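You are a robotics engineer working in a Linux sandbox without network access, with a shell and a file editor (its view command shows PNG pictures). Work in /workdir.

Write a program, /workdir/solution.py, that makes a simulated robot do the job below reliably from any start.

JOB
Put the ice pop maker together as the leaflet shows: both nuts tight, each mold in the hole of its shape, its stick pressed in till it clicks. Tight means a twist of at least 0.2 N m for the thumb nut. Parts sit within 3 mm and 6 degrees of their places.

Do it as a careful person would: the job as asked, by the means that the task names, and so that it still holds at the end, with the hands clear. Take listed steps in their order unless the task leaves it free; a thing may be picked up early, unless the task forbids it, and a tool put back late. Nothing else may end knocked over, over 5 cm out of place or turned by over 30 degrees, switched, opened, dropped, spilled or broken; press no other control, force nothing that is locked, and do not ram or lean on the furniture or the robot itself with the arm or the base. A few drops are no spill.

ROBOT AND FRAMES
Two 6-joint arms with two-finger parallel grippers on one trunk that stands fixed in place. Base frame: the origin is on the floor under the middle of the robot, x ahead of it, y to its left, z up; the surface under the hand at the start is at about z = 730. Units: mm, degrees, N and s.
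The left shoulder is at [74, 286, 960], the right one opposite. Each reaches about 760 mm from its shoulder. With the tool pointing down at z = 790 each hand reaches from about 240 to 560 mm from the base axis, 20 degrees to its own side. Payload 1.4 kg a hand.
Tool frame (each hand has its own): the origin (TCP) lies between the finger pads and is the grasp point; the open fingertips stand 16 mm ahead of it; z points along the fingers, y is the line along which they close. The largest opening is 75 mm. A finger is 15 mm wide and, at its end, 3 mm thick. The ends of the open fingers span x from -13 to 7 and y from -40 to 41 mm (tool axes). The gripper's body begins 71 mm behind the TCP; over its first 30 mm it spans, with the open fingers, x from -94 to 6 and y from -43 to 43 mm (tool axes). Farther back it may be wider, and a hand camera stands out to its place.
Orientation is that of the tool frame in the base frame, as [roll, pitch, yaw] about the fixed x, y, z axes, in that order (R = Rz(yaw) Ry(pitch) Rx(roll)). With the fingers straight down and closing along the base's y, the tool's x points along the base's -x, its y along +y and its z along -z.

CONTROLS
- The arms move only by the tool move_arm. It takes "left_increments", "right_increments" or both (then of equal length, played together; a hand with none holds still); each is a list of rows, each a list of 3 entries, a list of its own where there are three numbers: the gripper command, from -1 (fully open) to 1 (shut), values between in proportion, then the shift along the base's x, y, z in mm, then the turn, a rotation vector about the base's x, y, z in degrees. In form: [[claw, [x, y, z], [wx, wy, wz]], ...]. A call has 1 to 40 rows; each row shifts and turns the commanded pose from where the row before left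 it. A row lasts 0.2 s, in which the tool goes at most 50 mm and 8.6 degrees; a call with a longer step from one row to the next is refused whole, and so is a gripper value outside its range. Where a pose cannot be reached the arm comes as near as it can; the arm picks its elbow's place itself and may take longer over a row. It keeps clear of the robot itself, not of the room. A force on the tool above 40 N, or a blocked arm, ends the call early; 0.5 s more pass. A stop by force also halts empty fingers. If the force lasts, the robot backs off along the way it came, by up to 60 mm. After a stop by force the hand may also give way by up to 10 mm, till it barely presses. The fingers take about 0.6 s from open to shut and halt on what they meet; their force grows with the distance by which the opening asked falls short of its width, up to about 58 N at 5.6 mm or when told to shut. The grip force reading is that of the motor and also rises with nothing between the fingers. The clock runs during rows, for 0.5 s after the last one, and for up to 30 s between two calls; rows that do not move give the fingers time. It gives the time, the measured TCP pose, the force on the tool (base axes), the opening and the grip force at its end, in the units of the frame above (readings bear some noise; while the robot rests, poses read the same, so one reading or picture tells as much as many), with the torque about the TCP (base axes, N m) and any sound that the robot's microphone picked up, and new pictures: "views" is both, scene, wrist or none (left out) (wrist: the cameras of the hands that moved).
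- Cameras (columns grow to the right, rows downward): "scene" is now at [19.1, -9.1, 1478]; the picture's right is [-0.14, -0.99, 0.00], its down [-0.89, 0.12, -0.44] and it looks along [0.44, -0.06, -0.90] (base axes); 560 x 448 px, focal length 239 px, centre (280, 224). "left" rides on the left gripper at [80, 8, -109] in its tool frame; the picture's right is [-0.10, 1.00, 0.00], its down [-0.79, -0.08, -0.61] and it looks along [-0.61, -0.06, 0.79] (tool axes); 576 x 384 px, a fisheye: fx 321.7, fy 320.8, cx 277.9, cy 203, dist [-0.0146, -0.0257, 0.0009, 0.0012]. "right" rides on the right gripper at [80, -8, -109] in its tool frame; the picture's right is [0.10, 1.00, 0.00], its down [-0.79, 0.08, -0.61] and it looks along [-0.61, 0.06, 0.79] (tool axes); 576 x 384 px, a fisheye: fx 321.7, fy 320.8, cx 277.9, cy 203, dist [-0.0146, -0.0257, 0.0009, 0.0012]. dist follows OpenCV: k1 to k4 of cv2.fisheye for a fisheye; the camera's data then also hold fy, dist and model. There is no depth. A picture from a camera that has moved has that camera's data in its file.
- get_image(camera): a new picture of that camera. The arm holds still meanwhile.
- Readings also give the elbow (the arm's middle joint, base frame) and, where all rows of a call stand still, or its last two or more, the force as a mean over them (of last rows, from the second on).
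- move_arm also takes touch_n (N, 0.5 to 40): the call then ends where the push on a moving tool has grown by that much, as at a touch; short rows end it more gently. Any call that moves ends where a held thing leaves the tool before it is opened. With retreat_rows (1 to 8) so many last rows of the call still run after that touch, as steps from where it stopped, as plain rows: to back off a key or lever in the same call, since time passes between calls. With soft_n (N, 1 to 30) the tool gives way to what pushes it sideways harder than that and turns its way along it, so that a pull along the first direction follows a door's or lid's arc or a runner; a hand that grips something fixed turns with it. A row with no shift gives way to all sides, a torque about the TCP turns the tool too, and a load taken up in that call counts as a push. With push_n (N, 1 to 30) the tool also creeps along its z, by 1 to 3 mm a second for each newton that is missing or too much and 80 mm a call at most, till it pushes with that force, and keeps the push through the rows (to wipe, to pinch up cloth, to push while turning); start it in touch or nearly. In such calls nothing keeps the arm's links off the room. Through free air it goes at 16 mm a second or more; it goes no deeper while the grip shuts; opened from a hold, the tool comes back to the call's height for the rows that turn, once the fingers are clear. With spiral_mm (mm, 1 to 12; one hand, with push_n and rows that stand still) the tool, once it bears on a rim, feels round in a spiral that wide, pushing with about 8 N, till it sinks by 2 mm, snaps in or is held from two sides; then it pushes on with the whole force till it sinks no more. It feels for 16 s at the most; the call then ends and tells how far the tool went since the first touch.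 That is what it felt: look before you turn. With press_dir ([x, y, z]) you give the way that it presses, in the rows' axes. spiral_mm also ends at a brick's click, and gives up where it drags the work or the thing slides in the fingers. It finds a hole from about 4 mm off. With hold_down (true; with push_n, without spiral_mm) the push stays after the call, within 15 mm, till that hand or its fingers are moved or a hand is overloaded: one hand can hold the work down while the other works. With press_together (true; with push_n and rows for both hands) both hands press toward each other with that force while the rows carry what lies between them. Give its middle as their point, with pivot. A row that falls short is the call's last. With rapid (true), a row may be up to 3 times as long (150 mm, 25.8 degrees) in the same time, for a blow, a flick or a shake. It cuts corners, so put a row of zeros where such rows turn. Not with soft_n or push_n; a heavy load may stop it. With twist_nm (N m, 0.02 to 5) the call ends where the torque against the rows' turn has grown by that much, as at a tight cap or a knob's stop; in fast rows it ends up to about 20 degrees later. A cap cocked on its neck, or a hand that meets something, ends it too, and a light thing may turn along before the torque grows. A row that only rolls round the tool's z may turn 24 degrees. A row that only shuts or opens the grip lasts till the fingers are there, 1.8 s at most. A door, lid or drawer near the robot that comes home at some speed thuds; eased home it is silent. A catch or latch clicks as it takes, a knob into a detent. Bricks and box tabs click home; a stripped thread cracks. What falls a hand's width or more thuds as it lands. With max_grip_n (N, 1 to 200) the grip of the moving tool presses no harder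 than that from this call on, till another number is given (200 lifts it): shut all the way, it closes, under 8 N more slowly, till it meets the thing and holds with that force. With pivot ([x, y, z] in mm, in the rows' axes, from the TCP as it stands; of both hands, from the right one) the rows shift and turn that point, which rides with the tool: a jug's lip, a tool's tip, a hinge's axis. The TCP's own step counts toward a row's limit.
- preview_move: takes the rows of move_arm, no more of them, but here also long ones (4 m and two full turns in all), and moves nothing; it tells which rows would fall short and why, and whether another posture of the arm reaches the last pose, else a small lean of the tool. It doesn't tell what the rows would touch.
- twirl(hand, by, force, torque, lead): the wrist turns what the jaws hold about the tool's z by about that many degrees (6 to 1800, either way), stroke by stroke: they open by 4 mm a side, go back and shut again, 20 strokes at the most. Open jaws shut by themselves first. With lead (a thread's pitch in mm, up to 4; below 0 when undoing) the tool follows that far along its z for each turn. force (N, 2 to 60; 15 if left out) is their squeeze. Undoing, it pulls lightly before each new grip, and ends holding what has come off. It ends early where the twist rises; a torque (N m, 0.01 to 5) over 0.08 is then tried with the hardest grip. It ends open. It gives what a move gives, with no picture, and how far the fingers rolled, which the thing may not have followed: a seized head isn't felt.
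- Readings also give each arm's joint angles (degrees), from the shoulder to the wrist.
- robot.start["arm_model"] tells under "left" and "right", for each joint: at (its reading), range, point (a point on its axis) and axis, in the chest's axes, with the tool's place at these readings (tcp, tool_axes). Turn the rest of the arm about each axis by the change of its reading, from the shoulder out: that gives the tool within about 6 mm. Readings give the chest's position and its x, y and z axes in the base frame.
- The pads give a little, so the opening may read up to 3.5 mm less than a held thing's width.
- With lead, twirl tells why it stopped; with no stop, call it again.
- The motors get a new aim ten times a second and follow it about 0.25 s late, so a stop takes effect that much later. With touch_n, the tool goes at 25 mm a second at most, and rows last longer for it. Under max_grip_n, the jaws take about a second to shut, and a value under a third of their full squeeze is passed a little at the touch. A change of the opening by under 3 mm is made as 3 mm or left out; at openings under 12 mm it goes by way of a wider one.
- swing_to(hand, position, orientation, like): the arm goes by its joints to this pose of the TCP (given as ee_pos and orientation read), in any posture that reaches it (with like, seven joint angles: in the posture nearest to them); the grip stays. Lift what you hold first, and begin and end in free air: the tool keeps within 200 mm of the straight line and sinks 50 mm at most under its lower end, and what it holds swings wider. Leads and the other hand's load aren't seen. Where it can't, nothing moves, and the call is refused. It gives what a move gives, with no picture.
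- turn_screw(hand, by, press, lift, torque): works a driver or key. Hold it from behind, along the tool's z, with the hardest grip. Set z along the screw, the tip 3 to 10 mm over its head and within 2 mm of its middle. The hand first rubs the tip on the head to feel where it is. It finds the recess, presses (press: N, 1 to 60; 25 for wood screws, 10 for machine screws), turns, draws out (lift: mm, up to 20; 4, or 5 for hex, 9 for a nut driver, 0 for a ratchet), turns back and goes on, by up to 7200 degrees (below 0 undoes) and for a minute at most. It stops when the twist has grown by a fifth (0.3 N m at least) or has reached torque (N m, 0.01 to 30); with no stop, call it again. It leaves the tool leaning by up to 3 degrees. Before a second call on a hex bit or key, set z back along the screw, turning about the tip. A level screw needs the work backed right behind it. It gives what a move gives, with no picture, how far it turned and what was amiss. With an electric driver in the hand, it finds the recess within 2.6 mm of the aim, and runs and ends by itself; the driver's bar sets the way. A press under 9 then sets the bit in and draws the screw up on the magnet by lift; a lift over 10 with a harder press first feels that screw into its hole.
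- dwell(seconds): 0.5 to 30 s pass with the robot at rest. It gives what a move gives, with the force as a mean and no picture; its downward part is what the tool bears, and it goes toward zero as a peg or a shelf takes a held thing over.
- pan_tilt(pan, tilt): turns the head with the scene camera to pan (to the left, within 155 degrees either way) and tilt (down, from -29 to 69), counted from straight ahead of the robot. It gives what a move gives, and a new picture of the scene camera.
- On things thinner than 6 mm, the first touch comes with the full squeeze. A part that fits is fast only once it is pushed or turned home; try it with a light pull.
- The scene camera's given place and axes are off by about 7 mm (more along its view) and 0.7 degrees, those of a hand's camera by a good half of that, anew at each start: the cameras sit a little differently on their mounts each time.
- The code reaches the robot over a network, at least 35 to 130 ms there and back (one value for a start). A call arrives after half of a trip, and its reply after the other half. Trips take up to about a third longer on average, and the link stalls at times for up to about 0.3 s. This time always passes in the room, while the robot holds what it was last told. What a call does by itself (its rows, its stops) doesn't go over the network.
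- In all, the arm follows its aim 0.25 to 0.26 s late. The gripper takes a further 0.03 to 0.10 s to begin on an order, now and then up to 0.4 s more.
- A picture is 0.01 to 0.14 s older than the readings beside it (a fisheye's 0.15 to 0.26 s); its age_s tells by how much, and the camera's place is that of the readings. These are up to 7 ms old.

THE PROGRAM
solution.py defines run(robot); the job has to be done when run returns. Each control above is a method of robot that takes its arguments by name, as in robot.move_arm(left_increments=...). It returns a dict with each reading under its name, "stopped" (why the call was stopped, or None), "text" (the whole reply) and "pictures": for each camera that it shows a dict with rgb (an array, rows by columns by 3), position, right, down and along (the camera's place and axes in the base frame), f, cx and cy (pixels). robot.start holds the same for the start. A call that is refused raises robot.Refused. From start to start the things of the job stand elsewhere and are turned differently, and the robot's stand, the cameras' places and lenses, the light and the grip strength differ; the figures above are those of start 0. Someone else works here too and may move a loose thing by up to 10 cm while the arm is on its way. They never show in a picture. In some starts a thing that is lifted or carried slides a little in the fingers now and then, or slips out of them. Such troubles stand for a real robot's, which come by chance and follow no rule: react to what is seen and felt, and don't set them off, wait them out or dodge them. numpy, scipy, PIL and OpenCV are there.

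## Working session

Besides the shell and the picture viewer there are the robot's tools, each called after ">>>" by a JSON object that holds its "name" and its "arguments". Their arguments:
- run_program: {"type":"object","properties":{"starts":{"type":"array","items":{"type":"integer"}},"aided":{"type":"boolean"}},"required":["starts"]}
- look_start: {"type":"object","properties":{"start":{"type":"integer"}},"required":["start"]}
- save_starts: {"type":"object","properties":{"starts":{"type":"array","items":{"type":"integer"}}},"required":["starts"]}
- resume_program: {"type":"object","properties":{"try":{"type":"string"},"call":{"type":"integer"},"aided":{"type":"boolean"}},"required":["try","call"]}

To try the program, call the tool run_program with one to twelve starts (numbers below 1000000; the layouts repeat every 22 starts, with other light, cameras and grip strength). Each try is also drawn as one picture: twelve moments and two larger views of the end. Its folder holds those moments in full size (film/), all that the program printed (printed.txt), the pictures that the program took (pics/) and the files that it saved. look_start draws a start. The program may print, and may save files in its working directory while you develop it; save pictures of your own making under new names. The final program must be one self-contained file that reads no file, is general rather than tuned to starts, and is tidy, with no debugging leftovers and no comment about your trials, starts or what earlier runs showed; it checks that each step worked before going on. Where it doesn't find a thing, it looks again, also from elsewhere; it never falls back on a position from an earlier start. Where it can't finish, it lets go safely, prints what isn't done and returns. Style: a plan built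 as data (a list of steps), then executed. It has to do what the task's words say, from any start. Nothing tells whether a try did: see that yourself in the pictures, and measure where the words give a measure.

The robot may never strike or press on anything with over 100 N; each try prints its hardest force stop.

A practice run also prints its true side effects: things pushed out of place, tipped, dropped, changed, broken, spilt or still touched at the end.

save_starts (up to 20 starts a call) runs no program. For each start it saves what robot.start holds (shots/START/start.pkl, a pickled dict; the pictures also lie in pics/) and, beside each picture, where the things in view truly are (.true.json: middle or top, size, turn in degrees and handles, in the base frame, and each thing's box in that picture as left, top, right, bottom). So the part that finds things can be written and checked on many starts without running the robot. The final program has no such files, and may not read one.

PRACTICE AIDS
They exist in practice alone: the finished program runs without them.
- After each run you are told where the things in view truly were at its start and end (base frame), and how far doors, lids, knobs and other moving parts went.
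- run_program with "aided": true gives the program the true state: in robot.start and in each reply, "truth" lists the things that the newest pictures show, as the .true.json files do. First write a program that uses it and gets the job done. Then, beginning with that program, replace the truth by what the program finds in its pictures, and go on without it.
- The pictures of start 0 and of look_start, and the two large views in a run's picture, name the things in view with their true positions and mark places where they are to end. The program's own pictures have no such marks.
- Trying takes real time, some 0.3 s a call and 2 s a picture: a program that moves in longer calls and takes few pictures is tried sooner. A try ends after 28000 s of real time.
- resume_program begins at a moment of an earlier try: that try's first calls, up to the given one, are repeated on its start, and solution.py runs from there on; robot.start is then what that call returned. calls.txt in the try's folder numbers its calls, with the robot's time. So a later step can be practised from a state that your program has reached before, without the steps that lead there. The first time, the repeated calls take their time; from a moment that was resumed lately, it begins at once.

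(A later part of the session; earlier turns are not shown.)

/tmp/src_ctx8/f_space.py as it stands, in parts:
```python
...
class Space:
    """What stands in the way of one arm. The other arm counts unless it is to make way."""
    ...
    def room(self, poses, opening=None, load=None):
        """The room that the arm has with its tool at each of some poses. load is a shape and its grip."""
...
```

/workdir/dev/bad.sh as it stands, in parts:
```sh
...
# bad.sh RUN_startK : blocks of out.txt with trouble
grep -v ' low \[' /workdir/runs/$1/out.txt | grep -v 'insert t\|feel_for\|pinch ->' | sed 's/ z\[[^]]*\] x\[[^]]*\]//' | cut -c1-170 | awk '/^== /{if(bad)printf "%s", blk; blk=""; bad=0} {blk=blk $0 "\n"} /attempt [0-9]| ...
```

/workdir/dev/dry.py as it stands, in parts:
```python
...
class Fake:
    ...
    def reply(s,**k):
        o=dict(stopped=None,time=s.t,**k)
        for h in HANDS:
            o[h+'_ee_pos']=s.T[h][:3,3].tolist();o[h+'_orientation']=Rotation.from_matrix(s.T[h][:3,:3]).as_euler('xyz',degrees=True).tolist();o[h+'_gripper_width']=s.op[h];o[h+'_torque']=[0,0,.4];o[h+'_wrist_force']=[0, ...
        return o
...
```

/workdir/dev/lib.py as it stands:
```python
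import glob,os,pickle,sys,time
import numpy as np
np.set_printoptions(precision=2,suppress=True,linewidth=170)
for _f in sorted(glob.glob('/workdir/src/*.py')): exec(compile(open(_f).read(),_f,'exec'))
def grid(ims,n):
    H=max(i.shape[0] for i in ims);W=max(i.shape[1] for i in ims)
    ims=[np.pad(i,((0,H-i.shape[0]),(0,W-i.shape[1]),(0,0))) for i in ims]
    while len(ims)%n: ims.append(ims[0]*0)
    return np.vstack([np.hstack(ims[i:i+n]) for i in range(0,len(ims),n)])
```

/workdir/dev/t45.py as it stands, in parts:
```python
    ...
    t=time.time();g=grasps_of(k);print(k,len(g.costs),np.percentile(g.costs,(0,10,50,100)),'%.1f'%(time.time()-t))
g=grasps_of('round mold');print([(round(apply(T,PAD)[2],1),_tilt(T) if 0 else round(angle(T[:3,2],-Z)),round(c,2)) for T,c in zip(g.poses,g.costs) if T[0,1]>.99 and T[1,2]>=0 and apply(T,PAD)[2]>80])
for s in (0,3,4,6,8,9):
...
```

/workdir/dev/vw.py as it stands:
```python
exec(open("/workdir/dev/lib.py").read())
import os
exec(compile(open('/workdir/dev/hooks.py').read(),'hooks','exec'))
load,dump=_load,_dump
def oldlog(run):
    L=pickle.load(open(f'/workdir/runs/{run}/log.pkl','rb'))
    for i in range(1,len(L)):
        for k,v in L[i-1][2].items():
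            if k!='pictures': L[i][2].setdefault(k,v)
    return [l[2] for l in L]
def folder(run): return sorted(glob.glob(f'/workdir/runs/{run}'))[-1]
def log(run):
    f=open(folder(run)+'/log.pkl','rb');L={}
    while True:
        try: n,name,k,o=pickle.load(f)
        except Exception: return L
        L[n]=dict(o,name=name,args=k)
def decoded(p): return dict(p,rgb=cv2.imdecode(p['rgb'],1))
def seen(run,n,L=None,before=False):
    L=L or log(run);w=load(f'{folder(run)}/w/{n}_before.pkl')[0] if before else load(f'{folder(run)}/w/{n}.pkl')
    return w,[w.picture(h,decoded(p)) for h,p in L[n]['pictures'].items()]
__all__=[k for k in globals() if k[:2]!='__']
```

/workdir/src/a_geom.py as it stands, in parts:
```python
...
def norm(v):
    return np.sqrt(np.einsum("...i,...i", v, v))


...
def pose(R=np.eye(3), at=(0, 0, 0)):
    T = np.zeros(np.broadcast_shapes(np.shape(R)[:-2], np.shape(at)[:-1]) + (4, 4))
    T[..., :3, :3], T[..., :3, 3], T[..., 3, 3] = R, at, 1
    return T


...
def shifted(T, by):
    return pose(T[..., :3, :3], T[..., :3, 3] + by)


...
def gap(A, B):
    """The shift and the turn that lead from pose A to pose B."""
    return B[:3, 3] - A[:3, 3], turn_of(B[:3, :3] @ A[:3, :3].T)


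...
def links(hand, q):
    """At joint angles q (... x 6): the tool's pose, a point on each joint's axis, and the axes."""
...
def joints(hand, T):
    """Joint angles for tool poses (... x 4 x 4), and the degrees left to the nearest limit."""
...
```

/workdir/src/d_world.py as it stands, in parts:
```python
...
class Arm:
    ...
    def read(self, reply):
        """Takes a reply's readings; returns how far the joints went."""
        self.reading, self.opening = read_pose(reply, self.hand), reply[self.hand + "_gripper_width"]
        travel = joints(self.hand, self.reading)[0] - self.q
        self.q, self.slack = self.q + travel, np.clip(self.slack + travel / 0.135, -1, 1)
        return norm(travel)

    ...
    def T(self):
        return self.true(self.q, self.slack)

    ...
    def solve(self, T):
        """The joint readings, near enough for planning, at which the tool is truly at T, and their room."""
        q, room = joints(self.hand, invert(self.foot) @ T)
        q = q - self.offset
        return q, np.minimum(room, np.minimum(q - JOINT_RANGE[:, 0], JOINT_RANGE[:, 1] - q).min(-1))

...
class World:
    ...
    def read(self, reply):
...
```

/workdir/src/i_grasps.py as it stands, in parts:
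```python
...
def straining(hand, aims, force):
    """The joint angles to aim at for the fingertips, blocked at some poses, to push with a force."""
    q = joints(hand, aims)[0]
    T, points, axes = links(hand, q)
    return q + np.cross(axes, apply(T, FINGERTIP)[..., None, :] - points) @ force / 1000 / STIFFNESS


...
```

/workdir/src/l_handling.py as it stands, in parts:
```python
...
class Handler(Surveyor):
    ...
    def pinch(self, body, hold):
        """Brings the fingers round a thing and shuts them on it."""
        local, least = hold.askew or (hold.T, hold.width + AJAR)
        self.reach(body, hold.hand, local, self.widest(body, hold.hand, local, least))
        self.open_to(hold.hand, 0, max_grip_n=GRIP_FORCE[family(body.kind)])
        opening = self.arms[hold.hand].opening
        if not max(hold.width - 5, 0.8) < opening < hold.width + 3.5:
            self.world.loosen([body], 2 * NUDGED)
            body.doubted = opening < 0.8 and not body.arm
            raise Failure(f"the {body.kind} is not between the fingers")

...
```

View /workdir/v/a.png

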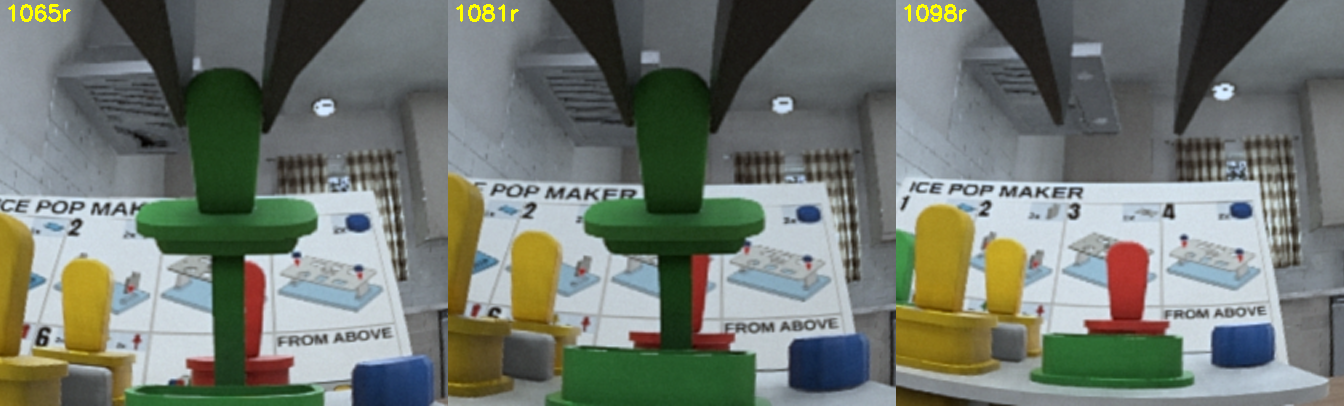

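```bash
cd /workdir/dev; cat calls.py | head -30; cat ../src/i_grasps.py; grep -n 'def straining' -A22 ../src/*.py | cut -d- -f3- | head -60
```

```text
# calls.py RUN a-b : brief of calls
from vw import *
L=log(sys.argv[1]);a,b=map(int,(sys.argv[2].split('-')*2)[:2])
for n in L:
    if a<=n<=b:
        o=L[n];k=o['args']
        for h in HANDS:
            r=k.get(h+'_increments')
            if r: print(n,h[0],len(r),'c%.2f'%r[-1][0],'d',np.sum([x[1] for x in r],0).round(1),'w',np.sum([x[2] for x in r],0).round(1),'->',o[h+'_ee_pos'],'F',o[h+'_wrist_force'],'op',o[h+'_gripper_width'],'P' if o['pictures'] else '',o.get('heard') or '',(o.get('stopped') or '')[:30])
# ------------------------------------------------------------------ grasps, and the choice among them

AJAR, STAND_OFF = 9.0, 55.0
BRUSHING = -1.2  # The least room with which things get past each other, for the arms are soft.
STIFFNESS = np.array([1.4, 1.4, 1.4, 0.175, 0.175, 0.175])  # Of the joints, in N m a degree.


def grasp_sites(kind):
    """Where a thing can be pinched: the point, the line of closing, the width there, and a cost."""
    form = kind.split()[0]
    around = [rot(Z, a) @ X for a in range(0, 180, 30)]
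    if form in FORMS:
        length, width = FORMS[form][1:3]
        sides = [(axis, length) for axis in around] if form == "round" else [(X, length), (Y, width)]
    if kind == "base":
        return [((end * STUD_X, y, 32), X, 21, abs(y) / 40) for end in (1, -1) for y in (-20, 0, 20)]
    if kind == "stand":
        return [((0, y, z), X, 12, abs(y) / 30 + (56 - z) / 60) for y in (-17, 0, 17) for z in (56, 36, 12)] + [
            ((0, 0, z), Y, 56, 0.8 + (58 - z) / 60) for z in (58, 35, 12)]
    if kind == "plate":
        return [((0, 0, z), axis, width, cost + (z - 14) / 4) for z in (14, 16)
                for axis, width, cost in ((Y, 12, 0), (X, 48, 1))]
    if kind == "nut":
        return [((0, 0, z), axis, 25, cost) for z, cost in ((11, 0), (14, 0.6), (7, 1.2)) for axis in around] + [
            ((0, 0, NUT_TOP / 2), Z, NUT_TOP, 1.5)]
    if family(kind) == "mold":
        return [((0, 0, z), axis, size - 9.2 * max(1 - z / COLLAR, 0), cost) for axis, size in sides
                for z, cost in ((87, 0), (89.5, 0.25), (55, 0.6), (25, 0.8))]
    return ([((0, 0, z), Y, 11, cost) for z, cost in ((82, 0), (91, 0.2), (100, 0.6))] + [((0, 0, 98), X, 21, 1.2)]
            + [((0, 0, z), axis, width, cost + (40 - z) / 40) for z in (2, 10, 24, 40)
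               for axis, width, cost in ((Y, 3, 0.4), (X, 10, 0.6))]
            + [((0, 0, CAP + 2), axis, size + 4, 1.0) for axis, size in sides[::3 if form == "round" else 1]])


def backed(poses, distance):
    """Tool poses drawn back along the fingers."""
    return poses @ pose(at=-distance * Z)


class Grasps:
    """Poses of the tool in a thing's frame, with the width between the fingers and a cost for each."""

    def __init__(self, poses, widths, costs):
        self.poses, self.widths, self.costs = poses, np.asarray(widths, float), np.asarray(costs, float)

    def __getitem__(self, which):
        return Grasps(self.poses[which], self.widths[which], self.costs[which])


@functools.lru_cache(maxsize=None)
def grasps_of(kind):
    poses, widths, costs = [], [], []
    for point, axis, width, cost in grasp_sites(kind):
        for side, lean in itertools.product((1, -1), range(0, 360, 15)):
            along = rot(axis, lean) @ (X if axis[2] else -Z)
            R = np.c_[np.cross(side * axis, along), side * axis, along]
            poses.append(pose(R, point - R @ PAD))
            widths.append(width)
            costs.append(cost)
    every, thing = Grasps(np.array(poses), widths, costs), [(SHAPES[kind], np.eye(4))]
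    every = every[hand_room(every.poses, every.widths + 4, thing) > 0.9]
    for distance in (8, 18, 30, 45):
        every = every[hand_room(backed(every.poses, distance), every.widths + AJAR + 5, thing) > 1.5]
    for astray in (2.5, 4.5):
        rooms = [hand_room(every.poses @ pose(at=astray * way), every.widths + 4, thing)
                 for way in rot(Y, (-90, -45, 0, 45, 90)) @ Z]
        every.costs += 0.6 * (np.min(rooms, 0) < 0.5)
    return every


def sharing(kind, T, width):
    """The room that each grasp of a thing has beside a hand that holds it with its tool at T."""
    every = grasps_of(kind)
    holder = [(shape, T @ local) for shape, local, _ in hand_pieces(width + AJAR)]
    room = hand_room(every.poses, every.widths + AJAR, holder)
    for distance in (20, STAND_OFF):
        i = np.flatnonzero(room > 2)
        if len(i):
            leaving = [(shape, backed(T, distance) @ local) for shape, local, _ in hand_pieces(width + AJAR)]
            room[i] = np.min([room[i], hand_room(backed(every.poses[i], distance), every.widths[i] + AJAR, holder),
                              hand_room(every.poses[i], every.widths[i], leaving)], 0)
    return room


def hardship(space, stages, openings):
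    """The cost of each of some ways of the tool, given as its poses at each stage; infinite if it is barred."""
    slack = np.min([space.arm.solve(poses)[1] for poses in stages], 0)
    room = np.where(slack > 4, ROOMY, BRUSHING)
    for poses in stages:
        i = np.flatnonzero(room > BRUSHING)
        if len(i):
            room[i] = np.minimum(room[i], space.room(poses[i], openings[i]))
    costs = 2 * ramp(slack, 18, 4) ** 2 + 0.3 * ramp(slack, 45, 10) + 4 * ramp(room, 6, 1) ** 2
    return np.where(room > BRUSHING, costs + 6 * ramp(room, 1, BRUSHING), np.inf)


def straining(hand, aims, force):
    """The joint angles to aim at for the fingertips, blocked at some poses, to push with a force."""
    q = joints(hand, aims)[0]
    T, points, axes = links(hand, q)
    return q + np.cross(axes, apply(T, FINGERTIP)[..., None, :] - points) @ force / 1000 / STIFFNESS


def yielding(hand, poses, force):
    """The cost of pushing with a force at each of some poses, by how far the joints give; infinite if too far."""
    strained = straining(hand, poses, force)
    return np.where(joints(hand, links(hand, strained)[0])[1] > 3, norm(strained - joints(hand, poses)[0]) / 15, np.inf)


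def best_of(costs, poses, count):
    """The cheapest few of some grasps that are not much alike."""
    costs, chosen = costs.copy(), []
    while len(chosen) < count and np.isfinite(costs.min()):
        chosen.append(costs.argmin())
        costs[norm((poses - poses[chosen[-1]])[:, :3].reshape(-1, 12) / np.tile((1, 1, 1, 50), 3)) < 0.6] += 0.7
        costs[chosen[-1]] = np.inf
    return chosen
../src/i_grasps.py:97:def straining(hand, aims, force):
    """The joint angles to aim at for the fingertips, blocked at some poses, to push with a force."""
    q = joints(hand, aims)[0]
    T, points, axes = links(hand, q)
    return q + np.cross(axes, apply(T, FINGERTIP)[..., None, :] - points) @ force / 1000 / STIFFNESS


def yielding(hand, poses, force):
    """The cost of pushing with a force at each of some poses, by how far the joints give; infinite if too far."""
    strained = straining(hand, poses, force)
    return np.where(joints(hand, links(hand, strained)[0])[1] > 3, norm(strained - joints(hand, poses)[0]) / 15, np.inf)


def best_of(costs, poses, count):
    """The cheapest few of some grasps that are not much alike."""
    costs, chosen = costs.copy(), []
    while len(chosen) < count and np.isfinite(costs.min()):
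        chosen.append(costs.argmin())
        costs[norm((poses - poses[chosen[-1]])[:, :3].reshape(-1, 12) / np.tile((1, 1, 1, 50), 3)) < 0.6] += 0.7
        costs[chosen[-1]] = np.inf
    return chosen
```

```bash
cd /workdir/dev; cat > t70.py <<'EOF'
# drop of the hand while the fingers shut; lag at blocked stops
from vw import *
import glob,re,os
rows=[];blk=[]
for f in sorted(glob.glob('/workdir/runs/02[1-9]_start*')):
    run=os.path.basename(f)
    try: L=log(run)
    except Exception as e: continue
    txt=open(f+'/out.txt').read() if os.path.exists(f+'/out.txt') else ''
    pin={int(a):b for a,b in re.findall(r'\[(\d+)\] pinch (.*?) at',txt)}
    for n in L:
        o=L[n];k=o['args']
        if 'max_grip_n' in k and n-1 in L:
            h='left' if 'left_increments' in k else 'right'
            p=L[n-1]
            kind=[pin[m] for m in pin if n-14<m<n]
            if not kind or k['max_grip_n']==15: continue
            d=np.subtract(o[h+'_ee_pos'],p[h+'_ee_pos'])
            R=Rotation.from_euler('xyz',p[h+'_orientation'],degrees=True).as_matrix()
            rows.append((kind[-1].split()[-1],d[2],*(R.T@d),o[h+'_gripper_width'],kind[-1]))
for kind in sorted({r[0] for r in rows}):
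    a=np.array([r[1:6] for r in rows if r[0]==kind])
    print(kind,len(a),'dz,tool xyz mean',a.mean(0)[:4].round(1),'sd',a.std(0)[:4].round(1),'dz pct',np.percentile(a[:,0],[0,5,25,50,75,95]).round(1))
a=np.array([r[1:6] for r in rows if r[6]=='round mold']); print(a[np.argsort(a[:,0])][:,[0,4]].round(1).tolist())
EOF
python3 t70.py
```

```text
base 19 dz,tool xyz mean [-0.2 -0.   0.2  0.3] sd [1.  0.9 0.9 1. ] dz pct [-2.9 -1.5 -0.8  0.   0.4  1.2]
mold 89 dz,tool xyz mean [ 0.1 -0.3 -0.2  0. ] sd [1.4 1.3 0.6 1.2] dz pct [-4.6 -2.2 -0.5  0.2  0.8  2.3]
nut 48 dz,tool xyz mean [ 0.3 -0.  -0.  -0.2] sd [0.9 0.8 1.  0.8] dz pct [-1.4 -0.9 -0.2  0.3  0.7  1.5]
plate 15 dz,tool xyz mean [ 0.1 -0.3 -0.1  0.2] sd [0.4 0.8 0.3 0.6] dz pct [-0.8 -0.4 -0.1  0.1  0.3  0.6]
stand 36 dz,tool xyz mean [ 0.2 -0.1  0.  -0.1] sd [0.5 0.7 0.4 0.6] dz pct [-1.1 -0.5  0.   0.1  0.3  1.3]
stick 110 dz,tool xyz mean [ 0.5 -0.1 -0.3 -0. ] sd [2.5 0.7 2.9 0.8] dz pct [-2.5 -1.1 -0.2  0.1  0.7  1.6]
[[-4.6, 45.5], [-3.3, 45.5], [-3.0, 38.3], [-1.8, 38.8], [-1.8, 38.4], [-1.3, 38.1], [-1.1, 38.6], [-0.9, 38.8], [-0.8, 39.0], [-0.8, 38.2], [-0.8, 38.2], [-0.5, 38.4], [-0.2, 39.1], [-0.1, 38.6], [0.2, 38.4], [0.2, 38.5], [0.3, 38.1], [0.3, 39.2], [0.3, 38.4], [0.4, 39.4], [0.5, 38.8], [0.8, 38.8], [0.9, 39.2], [1.0, 39.1], [1.1, 38.3], [1.4, 38.0], [1.5, 38.1], [1.7, 38.6], [2.0, 38.8], [2.8, 38.1]]
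```

```bash
cd /workdir/dev; ls ../runs/029_start21/w | tr '\n' ' '; grep -n '^==' ../runs/029_start21/out.txt | awk '{print NR-1": "$0}' | sed -n '22,36p'; sed -n '/^== \[831\].*#6/,/^== \[884/p' ../runs/029_start21/out.txt | grep -v ' low ' | cut -c1-150 | head -14; cat hooks.py | head -120
```

```text
100.pkl 1001.pkl 1001_before.pkl 1003.pkl 1003_before.pkl 1006.pkl 1006_before.pkl 1008.pkl 1008_before.pkl 100_before.pkl 1014.pkl 1014_before.pkl 1018.pkl 1018_before.pkl 102.pkl 1020.pkl 1020_before.pkl 1022.pkl 1022_before.pkl 1024.pkl 1024_before.pkl 102_before.pkl 1034.pkl 1034_before.pkl 1036.pkl 1036_before.pkl 1041.pkl 1041_before.pkl 1058.pkl 1058_before.pkl 1072.pkl 1072_before.pkl 1075.pkl 1075_before.pkl 1077.pkl 1077_before.pkl 1080.pkl 1080_before.pkl 1082.pkl 1082_before.pkl 11.pkl 111.pkl 111_before.pkl 114.pkl 114_before.pkl 11_before.pkl 124.pkl 124_before.pkl 126.pkl 126_before.pkl 13.pkl 139.pkl 139_before.pkl 13_before.pkl 142.pkl 142_before.pkl 150.pkl 150_before.pkl 152.pkl 152_before.pkl 16.pkl 163.pkl 163_before.pkl 16_before.pkl 177.pkl 177_before.pkl 18.pkl 188.pkl 188_before.pkl 18_before.pkl 20.pkl 200.pkl 200_before.pkl 20_before.pkl 22.pkl 22_before.pkl 24.pkl 24_before.pkl 26.pkl 264.pkl 264_before.pkl 26_before.pkl 279.pkl 279_before.pkl 281.pkl 281_before.pkl 29.pkl 290.pkl 290_before.pkl 292.pkl 292_before.pkl 294.pkl 294_before.pkl 29_before.pkl 304.pkl 304_before.pkl 306.pkl 306_before.pkl 356.pkl 356_before.pkl 369.pkl 369_before.pkl 372.pkl 372_before.pkl 381.pkl 381_before.pkl 383.pkl 383_before.pkl 393.pkl 393_before.pkl 401.pkl 401_before.pkl 403.pkl 403_before.pkl 41.pkl 412.pkl 412_before.pkl 414.pkl 414_before.pkl 41_before.pkl 421.pkl 421_before.pkl 429.pkl 429_before.pkl 432.pkl 432_before.pkl 439.pkl 439_before.pkl 44.pkl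 441.pkl 441_before.pkl 449.pkl 449_before.pkl 44_before.pkl 458.pkl 458_before.pkl 460.pkl 460_before.pkl 469.pkl 469_before.pkl 471.pkl 471_before.pkl 478.pkl 478_before.pkl 489.pkl 489_before.pkl 491.pkl 491_before.pkl 500.pkl 500_before.pkl 502.pkl 502_before.pkl 514.pkl 514_before.pkl 523.pkl 523_before.pkl 525.pkl 525_before.pkl 53.pkl 533.pkl 533_before.pkl 535.pkl 535_before.pkl 53_before.pkl 55.pkl 550.pkl 550_before.pkl 55_before.pkl 567.pkl 567_before.pkl 570.pkl 570_before.pkl 595.pkl 595_before.pkl 600.pkl 600_before.pkl 602.pkl 602_before.pkl 604.pkl 604_before.pkl 608.pkl 608_before.pkl 610.pkl 610_before.pkl 612.pkl 612_before.pkl 616.pkl 616_before.pkl 618.pkl 618_before.pkl 620.pkl 620_before.pkl 624.pkl 624_before.pkl 626.pkl 626_before.pkl 628.pkl 628_before.pkl 632.pkl 632_before.pkl 634.pkl 634_before.pkl 636.pkl 636_before.pkl 638.pkl 638_before.pkl 645.pkl 645_before.pkl 655.pkl 655_before.pkl 657.pkl 657_before.pkl 667.pkl 667_before.pkl 669.pkl 669_before.pkl 69.pkl 694.pkl 694_before.pkl 696.pkl 696_before.pkl 69_before.pkl 7.pkl 709.pkl 709_before.pkl 717.pkl 717_before.pkl 719.pkl 719_before.pkl 733.pkl 733_before.pkl 735.pkl 735_before.pkl 746.pkl 746_before.pkl 748.pkl 748_before.pkl 759.pkl 759_before.pkl 778.pkl 778_before.pkl 795.pkl 795_before.pkl 797.pkl 797_before.pkl 7_before.pkl 801.pkl 801_before.pkl 803.pkl 803_before.pkl 805.pkl 805_before.pkl 809.pkl 809_before.pkl 811.pkl 811_before.pkl 813.pkl 813_before.pkl 817.pkl 817_before.pkl 819.pkl 819_before.pkl 821.pkl 821_before.pkl 823.pkl 823_before.pkl 831.pkl 831_before.pkl 834.pkl 834_before.pkl 836.pkl 836_before.pkl 845.pkl 845_before.pkl 847.pkl 847_before.pkl 854.pkl 854_before.pkl 86.pkl 866.pkl 866_before.pkl 869.pkl 869_before.pkl 86_before.pkl 88.pkl 884.pkl 884_before.pkl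 886.pkl 886_before.pkl 888.pkl 888_before.pkl 88_before.pkl 9.pkl 90.pkl 90_before.pkl 913.pkl 913_before.pkl 915.pkl 915_before.pkl 92.pkl 925.pkl 925_before.pkl 92_before.pkl 933.pkl 933_before.pkl 935.pkl 935_before.pkl 947.pkl 947_before.pkl 949.pkl 949_before.pkl 953.pkl 953_before.pkl 955.pkl 955_before.pkl 957.pkl 957_before.pkl 959.pkl 959_before.pkl 981.pkl 981_before.pkl 983.pkl 983_before.pkl 985.pkl 985_before.pkl 993.pkl 993_before.pkl 995.pkl 995_before.pkl 999.pkl 999_before.pkl 9_before.pkl job0.pkl job1003.pkl job1022.pkl job1072.pkl job1083.pkl job111.pkl job139.pkl job26.pkl job279.pkl job369.pkl job401.pkl job41.pkl job429.pkl job458.pkl job489.pkl job523.pkl job567.pkl job636.pkl job667.pkl job733.pkl job795.pkl job821.pkl job831.pkl job884.pkl job886.pkl job90.pkl job947.pkl job957.pkl 21: 227:== [831] t=1657.2 cpu=339 plug near round stick #3
22: 230:== [831] t=1657.2 cpu=348 plug near round stick #4
23: 233:== [831] t=1657.2 cpu=358 plug near round stick #5
24: 248:== [831] t=1657.2 cpu=491 plug near round stick #6
25: 262:== [884] t=1783.6 cpu=502 plug near square stick #0
26: 265:== [886] t=1791.5 cpu=505 plug near square stick #1
27: 277:== [947] t=1873.9 cpu=509 plug near flat stick #0
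28: 286:== [957] t=1916.3 cpu=528 plug near flat stick #1
29: 302:== [1003] t=2024.2 cpu=555 plug near flat stick #2
30: 315:== [1022] t=2082.3 cpu=569 plug near flat stick #3
31: 325:== [1072] t=2149.3 cpu=571 inspect #0
32: 326:== [1083] t=2188.3 cpu=573 end
== [831] t=1657.2 cpu=491 plug near round stick #6
  [831] hand_over [420.  42. 985.]
  [834] pinch round stick at [423.  40. 984.] left w11 z91 t60 c1.2 exit None
  [841] pinch -> opening 11.2
  [845] hand_over -> sup 0.86/73 off plan [-2.2  0.7 -0.9  0.5 -1.9  0.7]
  [845] insert t28
  [861] feel_for -> -2.1 [0.9, 0.0, 0.0]
  [862] insert -> [1.1 2.6 0.4]
  [866] set_in -> [0.5 2.6 0.8] sup 0.82/76
  [866] pressing -> right t21 w27.0
  [881] heard: snap [[-4.3, -0.5, 26.0]]
  [882] drive -> round stick depth 17 force 25 clicked True
  [884] press_home -> [0.2 0.3 0.6]
== [884] t=1783.6 cpu=502 plug near square stick #0
# ---- development hooks (not part of the final program)
import pickle as _pickle, time as _time, io as _io, os as _os, traceback as _tb
np.set_printoptions(precision=2,suppress=True,linewidth=170)
_NAMED={**{'S:'+k:v for k,v in SHAPES.items()}}
class _P(_pickle.Pickler):
    def persistent_id(s,o):
        if isinstance(o,type) and globals().get(o.__name__) is o and o.__module__==World.__module__: return 'C:'+o.__name__
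        if isinstance(o,Shape): return [k for k,v in _NAMED.items() if v is o][0]
        if isinstance(o,_Robot): return 'R'
    def reducer_override(s,o):
        t=type(o)
        if globals().get(t.__name__) is t and t.__module__==World.__module__ and not isinstance(o,(Shape,tuple)):
            return object.__new__,(t,),o.__dict__
        return NotImplemented
class _U(_pickle.Unpickler):
    def persistent_load(s,k): return None if k=='R' else globals()[k[2:]] if k[0]=='C' else _NAMED[k]
def _dump(o,f):
    d=o.__dict__.get('done') if isinstance(o,Job) else None
    if d: o.done=[PLAN.index(x) for x in d]
    _P(open(f,'wb')).dump(o)
    if d: o.done=d
def _load(f):
    o=_U(open(f,'rb')).load()
    if isinstance(o,Job): o.done=[PLAN[i] for i in o.done]
    for w in (o,getattr(o,'world',0),o[0] if isinstance(o,tuple) else 0):
        for b in getattr(w,'bodies',()): b.__dict__.setdefault('clicked',False)
    return o
class _Robot:
    def __init__(s,r,n=0):
        s.r=r;s.start=r.start;s.Refused=r.Refused;s.n=n;s.f=open('log.pkl','wb');s.put('start',{},r.start);s.t=0
    def put(s,name,k,o):
        o=dict(o);o['pictures']={c:dict(p,rgb=cv2.imencode('.png',p['rgb'])[1]) for c,p in (o.get('pictures') or {}).items()}
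        _pickle.dump((s.n,name,k,o),s.f);s.f.flush()
    def __getattr__(s,name):
        def f(**k):
            o=getattr(s.r,name)(**k);s.n+=1;s.put(name,k,o);s.t=o.get('time',s.t)
            if o.get('stopped'): print(f'  [{s.n}] stopped:',o['stopped'])
            if o.get('heard'): print(f'  [{s.n}] heard:',o['heard'],[o.get(h+'_wrist_force') for h in HANDS if h+'_increments' in k])
            for key in o:
                if 'out of reach' in key: print(f'  [{s.n}]',key,o[key])
            return o
        return f
def brief(b): return f'{b.kind} {b.centre.round(1)} z{b.T[:3,2].round(2)} x{b.T[:3,0].round(2)} sup {b.support:.2f}/{b.evidence:.0f}'
def overlay(w,c,sc=1.5,crop=None):
    im=cv2.resize(c.rgb[...,::-1].clip(0,255).astype(np.uint8),None,fx=sc,fy=sc,interpolation=cv2.INTER_CUBIC)
    for b in w.bodies:
        e=Edges(c,b.shape,b.T,[(o.shape,o.T) for o in w.bodies if o is not b])
        for u,k in zip((c.pixels(apply(b.T,b.shape.points[e.index]))+.5)*sc-.5,e.by_colour): cv2.circle(im,tuple((u*16).astype(int).tolist()),14,(255,0,255) if k else (0,0,0),-1,cv2.LINE_AA,4)
    if crop is not None: im=im[int(crop[1]*sc):int(crop[3]*sc),int(crop[0]*sc):int(crop[2]*sc)]
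    return im[::-1,::-1].copy() if c.name!='scene' else im
_look=Rig.look
def _look2(self,hand):
    _os.makedirs('w',exist_ok=True)
    pic=self.snap(hand);_dump((self.world,{}),f'w/{self.robot.n}_before.pkl')
    self.snap=lambda h:pic
    try: r=_look(self,hand)
    finally: del self.snap
    _dump(self.world,f'w/{self.robot.n}.pkl')
    low=[f'{b.kind} {b.support:.2f}/{b.evidence:.0f}{"?" if b.doubted else ""}' for b in self.world.bodies if b.doubted or b.support<.35 and b.evidence>(25 if b.kind in PARTS else 150)]
    if low: print(f'  [{self.robot.n}] low',low)
    return r
Rig.look=_look2
def _tilt(T): return round(math.degrees(math.acos(np.clip(-T[2,2],-1,1))))
def _trace(cls,name,before=None,after=None):
    f=getattr(cls,name)
    def g(s,*a,**k):
        if before: print(f'  [{s.robot.n}] {name}',before(s,*a,**k))
        r=f(s,*a,**k)
        if after: print(f'  [{s.robot.n}] {name} ->',after(s,r,*a,**k))
        return r
    setattr(cls,name,g)
def _hold(b,h): return f'{b.kind} at {b.centre.round()} {h.hand} w{h.width:.0f} z{apply(h.T,PAD)[2]:.0f} t{_tilt(b.T@h.T)} c{h.cost:.1f}{" askew" if h.askew else ""} exit {h.exit and np.round(h.exit[-1])}'
_trace(Job,'pinch',lambda s,b,h:_hold(b,h),lambda s,r,b,h:f'opening {s.arms[h.hand].opening}')
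_trace(Job,'take',None,lambda s,r,b,h:f'sup {b.support:.2f}/{b.evidence:.0f} off plan {np.concatenate(gap(invert(h.T),b.grip)).round(1)}')
_trace(Job,'hand_over',lambda s,b,l:apply(l.T,b.shape.centre).round(),lambda s,r,b,l:f'sup {b.support:.2f}/{b.evidence:.0f} off plan {np.concatenate(gap(invert(l.next.T),b.grip)).round(1)}')
_trace(Job,'put_down',lambda s,b,T:f'{b.kind} {T[:3,3].round()} {T[:3,2].round(1)}',lambda s,r,b,T:brief(b))
_trace(Job,'insert',lambda s,b,seat,T:f't{_tilt(seat.parent.T@T@invert(b.grip))}',lambda s,r,b,seat,T:np.round(misfit(b,seat),1))
_trace(Job,'set_in',None,lambda s,r,b,seat,T:f'{np.round(misfit(b,seat),1)} sup {b.support:.2f}/{b.evidence:.0f}')
_trace(Job,'feel_for',None,lambda s,r,b,z:f'{b.centre[2]-z:.1f} {s.reply[b.arm.hand+"_wrist_force"]}')
_trace(Job,'drive',None,lambda s,r,b,h,w,d,f:f'{b.kind} depth {d:.0f} force {r} clicked {b.clicked}')
_trace(Job,'nudge',lambda s,b,h:_hold(b,h))
_trace(Job,'lay_aside',lambda s,b:brief(b))
_trace(Job,'find_again',lambda s,b:brief(b))
_trace(Job,'adopt',None,lambda s,r,*a:brief(r)+(f' bore {r.bore:.1f}' if r.kind=='nut' else ''))
_trace(Job,'drag',lambda s,b,k,by:by,lambda s,r,b,*a:brief(b))
_trace(Job,'pressing',None,lambda s,r,b,si,f:f'{r[0]} t{_tilt(b.T@r[1])} w{r[2]}')
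_trace(Job,'press_home',None,lambda s,r,b,seat:f'{np.round(misfit(b,seat),1)}')
_trace(Job,'tighten',lambda s,h,st,p:f'sweep {len(p)}',lambda s,r,*a:r)
_attempt=Job.attempt
def _attempt2(s,step,count):
    checkpoint(s,f'{describe(step)} #{count}');r=_attempt(s,step,count)
    if not r: s.fails=s.__dict__.get('fails',0)+1
    if s.__dict__.get('fails',0)>MAXFAILS: raise RuntimeError('too many failures')
    return r
Job.attempt=_attempt2
MAXFAILS=14
def carry_on(job,stop=99):
    left=job.execute([s for s in PLAN if s.stage<=stop])
    if left: job.finish()
    checkpoint(job,'end');say('left',[describe(s) for s in left][:3],'fails',job.__dict__.get('fails',0),'t',job.robot.t)
def checkpoint(job,tag=''):
    _os.makedirs('w',exist_ok=True);_dump(job,f'w/job{job.robot.n}.pkl');print(f'== [{job.robot.n}] t={job.robot.t} cpu={_time.process_time():.0f} {tag}')
def resumed(robot,folder,n):
    job=_load(f'/workdir/runs/{folder}/w/job{n}.pkl');job.robot=_Robot(robot,n);return job
def rep(job,h,tag=''):
    o=job.reply;a=job.arms[h];s,r=gap(a.reading,job.aims[h])
    print(f'[{job.robot.n}]',tag,h,'T',a.T[:3,3],'lag',s,r,'F',o[h+'_wrist_force'],o[h+'_torque'],'w',o[h+'_gripper_width'],o[h+'_grip_force'])
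import sys as _sys
def quiet():
    _sys.stdout=open('out.txt','w',buffering=1)
def say(*a): print(*a);print(*a,file=_sys.__stdout__ if False else _OUT)
_OUT=_sys.stdout
def guarded(f):
    def run(robot):
        global _OUT
        _OUT=_sys.stdout;quiet()
        try: f(robot)
        except Exception: print(_tb.format_exc());say(_tb.format_exc()[-200:])
        finally: _sys.stdout=_OUT
    return run
```

```bash
cd /workdir/dev; cat vw.py | head -40; cat > t71.py <<'EOF'
from vw import *
job=load('/workdir/runs/029_start21/w/job831.pkl')
w=job.world;arm=job.arms['right'];sp=Space(w,'right');load_=(arm.load.shape,arm.load.grip)
print(arm.T[:3,3],arm.T[:3,2],arm.q,arm.solve(arm.T))
print('room',sp.room([arm.T],load=load_),sp.room([arm.T]))
for d in (X,-X,Y,-Y,Z,-arm.T[:3,2]):
    P=np.array([shifted(arm.T,k*d) for k in (10,20,40,60,90)])
    print(d,sp.room(P,load=load_),sp.room(P),arm.solve(P)[1])
EOF
python3 t71.py
```

```text
exec(open("/workdir/dev/lib.py").read())
import os
exec(compile(open('/workdir/dev/hooks.py').read(),'hooks','exec'))
load,dump=_load,_dump
def oldlog(run):
    L=pickle.load(open(f'/workdir/runs/{run}/log.pkl','rb'))
    for i in range(1,len(L)):
        for k,v in L[i-1][2].items():
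            if k!='pictures': L[i][2].setdefault(k,v)
    return [l[2] for l in L]
def folder(run): return sorted(glob.glob(f'/workdir/runs/{run}'))[-1]
def log(run):
    f=open(folder(run)+'/log.pkl','rb');L={}
    while True:
        try: n,name,k,o=pickle.load(f)
        except Exception: return L
        L[n]=dict(o,name=name,args=k)
def decoded(p): return dict(p,rgb=cv2.imdecode(p['rgb'],1))
def seen(run,n,L=None,before=False):
    L=L or log(run);w=load(f'{folder(run)}/w/{n}_before.pkl')[0] if before else load(f'{folder(run)}/w/{n}.pkl')
    return w,[w.picture(h,decoded(p)) for h,p in L[n]['pictures'].items()]
__all__=[k for k in globals() if k[:2]!='__']
[ 246.47 -383.48  848.16] [-0.29  0.7  -0.66] [-46.45  39.85 108.1   82.1   71.24  65.06] (array([-46.45,  39.85, 108.1 ,  82.1 ,  71.24,  65.06]), np.float64(5.899780441855555))
room [2.72] [24.29]
[1. 0. 0.] [-3.61 -3.17 -2.55 -2.23 -2.17] [25.   25.   25.   25.   25.12] [ 5.12  4.3   2.55  0.6  -2.73]
[-1. -0. -0.] [ 11.62  14.16  -3.9  -17.54 -33.01] [ 22.61  18.9    7.06  -4.6  -17.12] [ 6.64  7.35  8.68  9.89 11.52]
[0. 1. 0.] [ 4.93  7.13 10.87 12.02 14.32] [22.21 15.12 14.15 12.02 14.32] [ 7.19  8.47 10.99 13.5  17.31]
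[-0. -1. -0.] [ 0.52 -1.52  7.93 22.82 23.75] [25. 25. 25. 25. 25.] [ 4.59  3.26  0.51 -2.38 -7.08]
[0. 0. 1.] [ 2.69  5.1  18.57 25.   22.41] [25. 25. 25. 25. 25.] [  4.14   2.33  -1.36  -5.18 -11.07]
[ 0.29 -0.7   0.66] [-1.41 -0.34  8.28 10.11 24.85] [25. 25. 25. 25. 25.] [  3.63   1.37  -3.15  -7.71 -14.72]
```

```bash
cd /workdir/dev; cat > t72.py <<'EOF'
# lag during takes
from vw import *
import glob,re,os
out=[]
for f in sorted(glob.glob('/workdir/runs/02[1-9]_start*')):
    run=os.path.basename(f)
    try: L=log(run)
    except Exception as e: continue
    txt=open(f+'/out.txt').read()
    for m in re.finditer(r'\[(\d+)\] pinch (.*?) at .*? (left|right) (.*)\n(?:.* low .*\n)*  \[(\d+)\] pinch -> ',txt):
        if 'exit None' in m[4]: continue
        h=m[3];n=int(m[5]);p0=np.array(L[n][h+'_ee_pos']);aim=np.zeros(3);lags=[]
        while True:
            n+=1
            if n not in L or h+'_increments' not in L[n]['args']: break
            aim+=np.sum([x[1] for x in L[n]['args'][h+'_increments']],0)
            lags.append(aim-(np.array(L[n][h+'_ee_pos'])-p0))
            if L[n]['pictures']: break
        lags=np.array(lags)
        out.append((norm(lags[:,:2]).max(),lags[:,2].max(),lags[-1,2],norm(lags[-1]),run,m[1],m[2],m[4][-40:]))
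print(len(out))
for k in ('stand','plate','nut','mold','stick'):
    a=np.array([o[:4] for o in out if k in o[6]]);print(k,len(a),np.percentile(a,[50,90,100],axis=0).round(1).tolist())
for o in sorted(out,key=lambda o:-max(o[0],o[1]-3))[:34]: print(np.round(o[:4]),*o[4:])
EOF
python3 t72.py
```

```text
255
stand 36 [[2.6, 5.4, 5.0, 5.5], [3.5, 8.1, 8.0, 8.6], [4.9, 11.5, 10.8, 11.2]]
plate 15 [[6.6, 8.4, 8.4, 10.7], [8.9, 13.5, 12.4, 14.7], [9.2, 14.1, 14.1, 15.0]]
nut 43 [[1.9, 3.3, 3.1, 3.7], [4.0, 6.7, 6.3, 7.8], [7.3, 14.1, 13.8, 14.5]]
mold 84 [[2.4, 5.0, 4.5, 5.1], [3.5, 8.9, 8.9, 9.2], [4.9, 11.5, 11.4, 11.9]]
stick 77 [[2.7, 3.9, 3.1, 3.9], [23.9, 15.7, 8.9, 9.4], [54.3, 46.7, 46.7, 47.1]]
[54. 22. 11. 24.] 029_start17 533 round stick w11 z82 t15 c1.7 exit [ 0. 49. 59.]
[15. 47. 47. 47.] 029_start16 907 square stick 40 t83 c14.2 askew exit [  0. -35.  59.]
[43. 32.  3.  5.] 029_start21 667 square stick w11 z82 t15 c1.6 exit [-7. 49. 59.]
[38. 24.  7.  8.] 029_start6 742 square stick w11 z82 t30 c1.7 exit [-21.  49.  59.]
[38.  4.  1.  5.] 029_start21 567 round stick w11 z82 t15 c1.8 exit [ 0. 49. 59.]
[36.  7.  5.  7.] 029_start6 591 round stick w11 z82 t15 c1.8 exit [ 0. 49. 59.]
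[30.  2.  1.  2.] 029_start14 721 square stick w21 z98 t46 c2.8 exit [ -7. -49.  59.]
[29.  6.  4.  4.] 029_start16 498 round stick w11 z82 t15 c1.8 exit [ 0. 49. 59.]
[27.  9.  3.  5.] 029_start16 760 round stick w11 z82 t15 c1.7 exit [  0. -49.  59.]
[12. 30. 30. 32.] 029_start21 957 flat stick 24 t90 c10.2 askew exit [ -7. -21.  59.]
[11. 29. 26. 27.] 028_start3 76 flat stick  z8 t80 c6.5 askew exit [ 27. 101.  67.]
[22.  4.  0.  5.] 029_start6 1075 square stick w11 z82 t15 c1.6 exit [-14. -42.  59.]
[21.  3.  2.  4.] 029_start21 886 square stick w11 z82 t16 c1.6 exit [-21. -42.  59.]
[19.  6.  3.  4.] 029_start17 630 square stick w11 z82 t15 c1.6 exit [  7. -49.  59.]
[18. 11.  7.  7.] 029_start14 619 round stick w11 z82 t45 c2.0 exit [  0. -49.  59.]
[ 9. 18. 18. 20.] 029_start14 1030 flat stick z98 t10 c6.0 askew exit [  0. -14.  59.]
[ 5. 17. 17. 17.] 029_start21 821 round stick 10 z10 t65 c9.4 askew exit [ 0.  0. 45.]
[ 6. 15. 13. 13.] 028_start2 876 flat stick z24 t81 c4.6 askew exit [ -4. -14.  67.]
[ 7. 14. 12. 14.] 028_start3 180 plate w12 z16 t30 c1.8 exit [ 0.  0. 75.]
[ 5. 14. 14. 15.] 029_start14 304 nut w25 z11 t12 c0.6 exit [ 0.  0. 25.]
[ 7. 14. 14. 15.] 021_start3 131 plate w10 z16 t30 c1.8 exit [ 0.  0. 75.]
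[ 8. 13. 13. 15.] 029_start16 92 plate w12 z16 t45 c1.9 exit [ 0.  0. 75.]
[ 9.  6.  6. 11.] 021_start0 77 plate w10 z16 t30 c2.2 exit [ 0.  0. 75.]
[ 9. 11. 11. 14.] 029_start6 148 plate w12 z16 t30 c1.8 exit [ 0.  0. 75.]
[ 9. 12. 12. 14.] 021_start9 99 plate w10 z16 t45 c2.0 exit [ 0.  0. 75.]
[ 4. 12. 11. 12.] 021_start3 523 flat mold w26 z87 t45 c0.1 exit [ 0.  0. 25.]
[ 3. 12. 11. 11.] 029_start16 71 stand w12 z56 t30 c0.2 exit [ 0.  0. 35.]
[ 4. 11. 11. 12.] 029_start17 386 square mold w36 z87 t30 c0.2 exit [ 0.  0. 25.]
[ 6. 11. 11. 12.] 021_start15 172 plate w46 z16 t45 c3.1 exit [ 0.  0. 75.]
[ 4. 11. 10. 10.] 028_start3 560 flat mold w26 z87 t45 c0.1 exit [ 0.  0. 25.]
[ 2. 10. 10. 10.] 021_start3 716 square stick w21 z98 t31 c1.4 exit [ 0.  0. 70.]
[7. 5. 5. 9.] 028_start5 298 nut w25 z11 t40 c4.6 exit [ 0.  0. 25.]
[ 3. 10. 10. 10.] 021_start9 75 stand w12 z56 t30 c0.1 exit [ 0.  0. 25.]
[ 2. 10. 10. 10.] 029_start6 424 square mold w36 z87 t45 c0.2 exit [ 0.  0. 25.]
```

```bash
cd /workdir/dev; cat > t73.py <<'EOF'
# joint lag at blocked stops, and of successful snaps
from vw import *
import glob,re,os
for f in sorted(glob.glob('/workdir/runs/02[0-9]_start*')):
    run=os.path.basename(f)
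    try: L=log(run)
    except Exception as e: continue
    def P(o,h): return pose(Rotation.from_euler('xyz',o[h+'_orientation'],degrees=True).as_matrix(),np.array(o[h+'_ee_pos']))
    for n,o in L.items():
        if 'blocked' in str(o.get('stopped')) and n-1 in L:
            h='left' if 'left_increments' in o['args'] else 'right';p=L[n-1]
            F=-np.array(p[h+'_wrist_force']);T=P(p,h)
            print(run,n,'F',F,'tilt',round(np.degrees(np.arccos(-T[2,2]))),'joint lag',(straining(h,T,F)-joints(h,T)[0]).round(), 'tcp lag', norm(gap(T,links(h,straining(h,T,F))[0])[0]).round(), norm(gap(T,links(h,straining(h,T,F))[0])[1]).round())
EOF
python3 t73.py; grep -h 'drive ->\|heard: snap' ../runs/02[89]_start*/out.txt | grep -A1 snap | grep -o 'drive -> [a-z]* stick depth [0-9]* force [0-9]*' | awk '{print $3,$8}' | sort | uniq -c | awk '{printf "%s:%s x%s  ",$2,$3,$1}'
```

```text
022_start0 669 F [ -1.4   1.8 -26.4] tilt 32 joint lag [1. 9. 6. 8. 5. 0.] tcp lag 132.0 24.0
022_start0 690 F [ -6.8   0.3 -27.2] tilt 16 joint lag [ 1. 10.  7. 13. -1. -1.] tcp lag 150.0 30.0
023_start0 691 F [ -4.3   1.  -24.1] tilt 17 joint lag [ 1.  9.  6.  9. -3. -0.] tcp lag 125.0 24.0
028_start18 744 F [ -1.1  -0.4 -15.4] tilt 45 joint lag [ 0.  6.  4. 11. -5. -0.] tcp lag 118.0 22.0
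029_start14 866 F [  0.3  -0.2 -10.8] tilt 58 joint lag [-0.  4.  3.  8. -4. -0.] tcp lag 91.0 16.0
029_start14 876 F [ -0.8  -0.1 -12. ] tilt 57 joint lag [ 0.  5.  3. 10. -5. -0.] tcp lag 105.0 19.0
029_start14 1079 F [  5.4   0.6 -16. ] tilt 79 joint lag [-1.  5.  3. 15. -3. -0.] tcp lag 105.0 23.0
029_start14 1093 F [  4.7   1.1 -17.5] tilt 79 joint lag [-1.  5.  3. 17. -4. -0.] tcp lag 116.0 25.0
029_start6 971 F [ -1.2  -1.7 -13.5] tilt 44 joint lag [-0.  5.  4. 11. -3. -1.] tcp lag 108.0 21.0
029_start6 984 F [ -1.1  -0.  -14.9] tilt 43 joint lag [ 0.  6.  4. 10. -5. -0.] tcp lag 111.0 20.0
flat:12 x2  flat:14 x4  flat:16 x4  flat:18 x1  flat:20 x2  flat:22 x2  flat:25 x2  round:17 x8  round:21 x3  round:25 x6  round:29 x1  square:12 x1  square:17 x6  square:21 x10  
```

```bash
cd /workdir/runs; for r in 02[2-9]_start*; do awk -v r=$r '/^== /{on=($0~/plug .* flat/)} on && /insert t|insert ->|set_in ->|drive ->|pressing ->|thud|blocked/{sub(/^ *\[[0-9]*\] /,""); sub(/ sup.*/,""); sub(/flat stick depth/,"d"); sub(/clicked False/,""); sub(/stopped: .*/,"BLK"); gsub(/ -> /," "); if($0~/^insert t/) printf "\n%s ", r; printf "%s | ", $0}' $r/out.txt; done | cut -c1-260
```

```text
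027_start0 insert t29 | drive d 36 force 22  | drive d 17 force 22 clicked True | insert [ 0.6 -0.2  0.5] | set_in [ 0.5 -0.1  0.9] | 
027_start0 insert t45 | drive d 30 force 2  | drive d 15 force 18 clicked True | insert [ 1.  -0.2  0.7] | set_in [0.8 0.2 0.4] | pressing left t9 w3.0 | drive plate depth 14 force 22  | 
028_start18 insert t45 | drive d 34 force 2  | BLK | drive d 17 force 16  | insert [1.1 4.6 0.7] | set_in [2.4 6.5 0.8] | pressing left t16 w27.0 | drive d 20 force 25 clicked True | 
028_start18 insert t14 | drive d 34 force 16  | drive d 11 force 16 clicked True | insert [1.2 0.9 0.7] | set_in [0.9 0.9 0.4] | 
028_start2 insert t30 | drive d 34 force 2  | drive d 14 force 20 clicked True | insert [1.2 0.1 0.2] | set_in [0.9 0.9 2.1] | 
028_start2 insert t45 | drive d 36 force 10  | drive d 18 force 18 clicked True | insert [ 0.4 -0.3  0.2] | set_in [ 0.7 -0.   0.3] | 
028_start3 insert t29 | drive d 34 force 16  | drive d 16 force 16 clicked True | insert [0.6 0.6 0.8] | set_in [0.7 0.5 1.5] | 
028_start3 insert t15 | drive d 35 force 16  | drive d 14 force 16 clicked True | insert [0.9 0.7 0.1] | set_in [0.4 1.3 0.5] | 
028_start5 insert t29 | drive d 36 force 18  | drive d 14 force 22 clicked True | insert [ 1.1 -0.2  0.2] | set_in [1.5 1.2 0.5] | 
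028_start5 insert t29 | drive d 33 force 14  | drive d 18 force 14 clicked True | insert [0.8 0.8 0.8] | set_in [1.2 0.8 1. ] | 
029_start14 insert t66 | BLK | drive d 34 force 12  | BLK | drive d 32 force 12  | insert [ 1.4 20.8  0.1] | set_in [ 1.4 21.5  2.2] | pressing left t17 w27.0 | drive d 36 force 14 clicked True | 
029_start14 insert t76 | BLK | drive d 34 force 18  | BLK | drive d 42 force 18  | insert [ 3.1 33.7  0.5] | heard: thud [[0.2, 0.6, -0.4]] | heard: thud [[1.9, 0.3, -1.6]] | 
029_start16 insert t29 | drive d 36 force 18  | drive d 14 force 24  | insert [0.7 3.7 1.2] | set_in [0.3 4.6 2.1] | pressing right t12 w27.0 | drive d 19 force 25 clicked True | 
029_start16 insert t14 | drive d 33 force 14  | drive d 14 force 12 clicked True | insert [1. 1. 0.] | set_in [1.7 2.1 0.1] | 
029_start17 insert t29 | drive d 34 force 12  | drive d 19 force 12 clicked True | insert [1.6 0.7 0.3] | set_in [1.2 0.4 0.6] | 
029_start17 insert t14 | drive d 34 force 20  | drive d 17 force 16 clicked True | insert [1.  1.3 0.3] | set_in [1.  2.1 0.6] | 
029_start21 insert t29 | drive d 34 force 18  | drive d 15 force 20 clicked True | insert [1.1 0.1 0.4] | set_in [0.5 0.6 1.5] | 
029_start21 insert t29 | 
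029_start21 insert t30 | 
029_start21 insert t14 | drive d 33 force 12  | drive d 14 force 14 clicked True | insert [0.5 0.7 0.1] | set_in [1.1 1.3 0.4] | 
029_start6 insert t45 | BLK | drive d 35 force 14  | BLK | drive d 32 force 14  | insert [ 2.2 15.8  0.7] | set_in [ 1.8 16.7  3.6] | pressing left t18 w27.0 | drive d 31 force 14 clicked True | 
029_start6 insert t14 | drive d 33 force 16  | drive d 16 force 22 clicked True | insert [1.3 0.9 0.2] | set_in [0.7 1.2 1.8] | 
```

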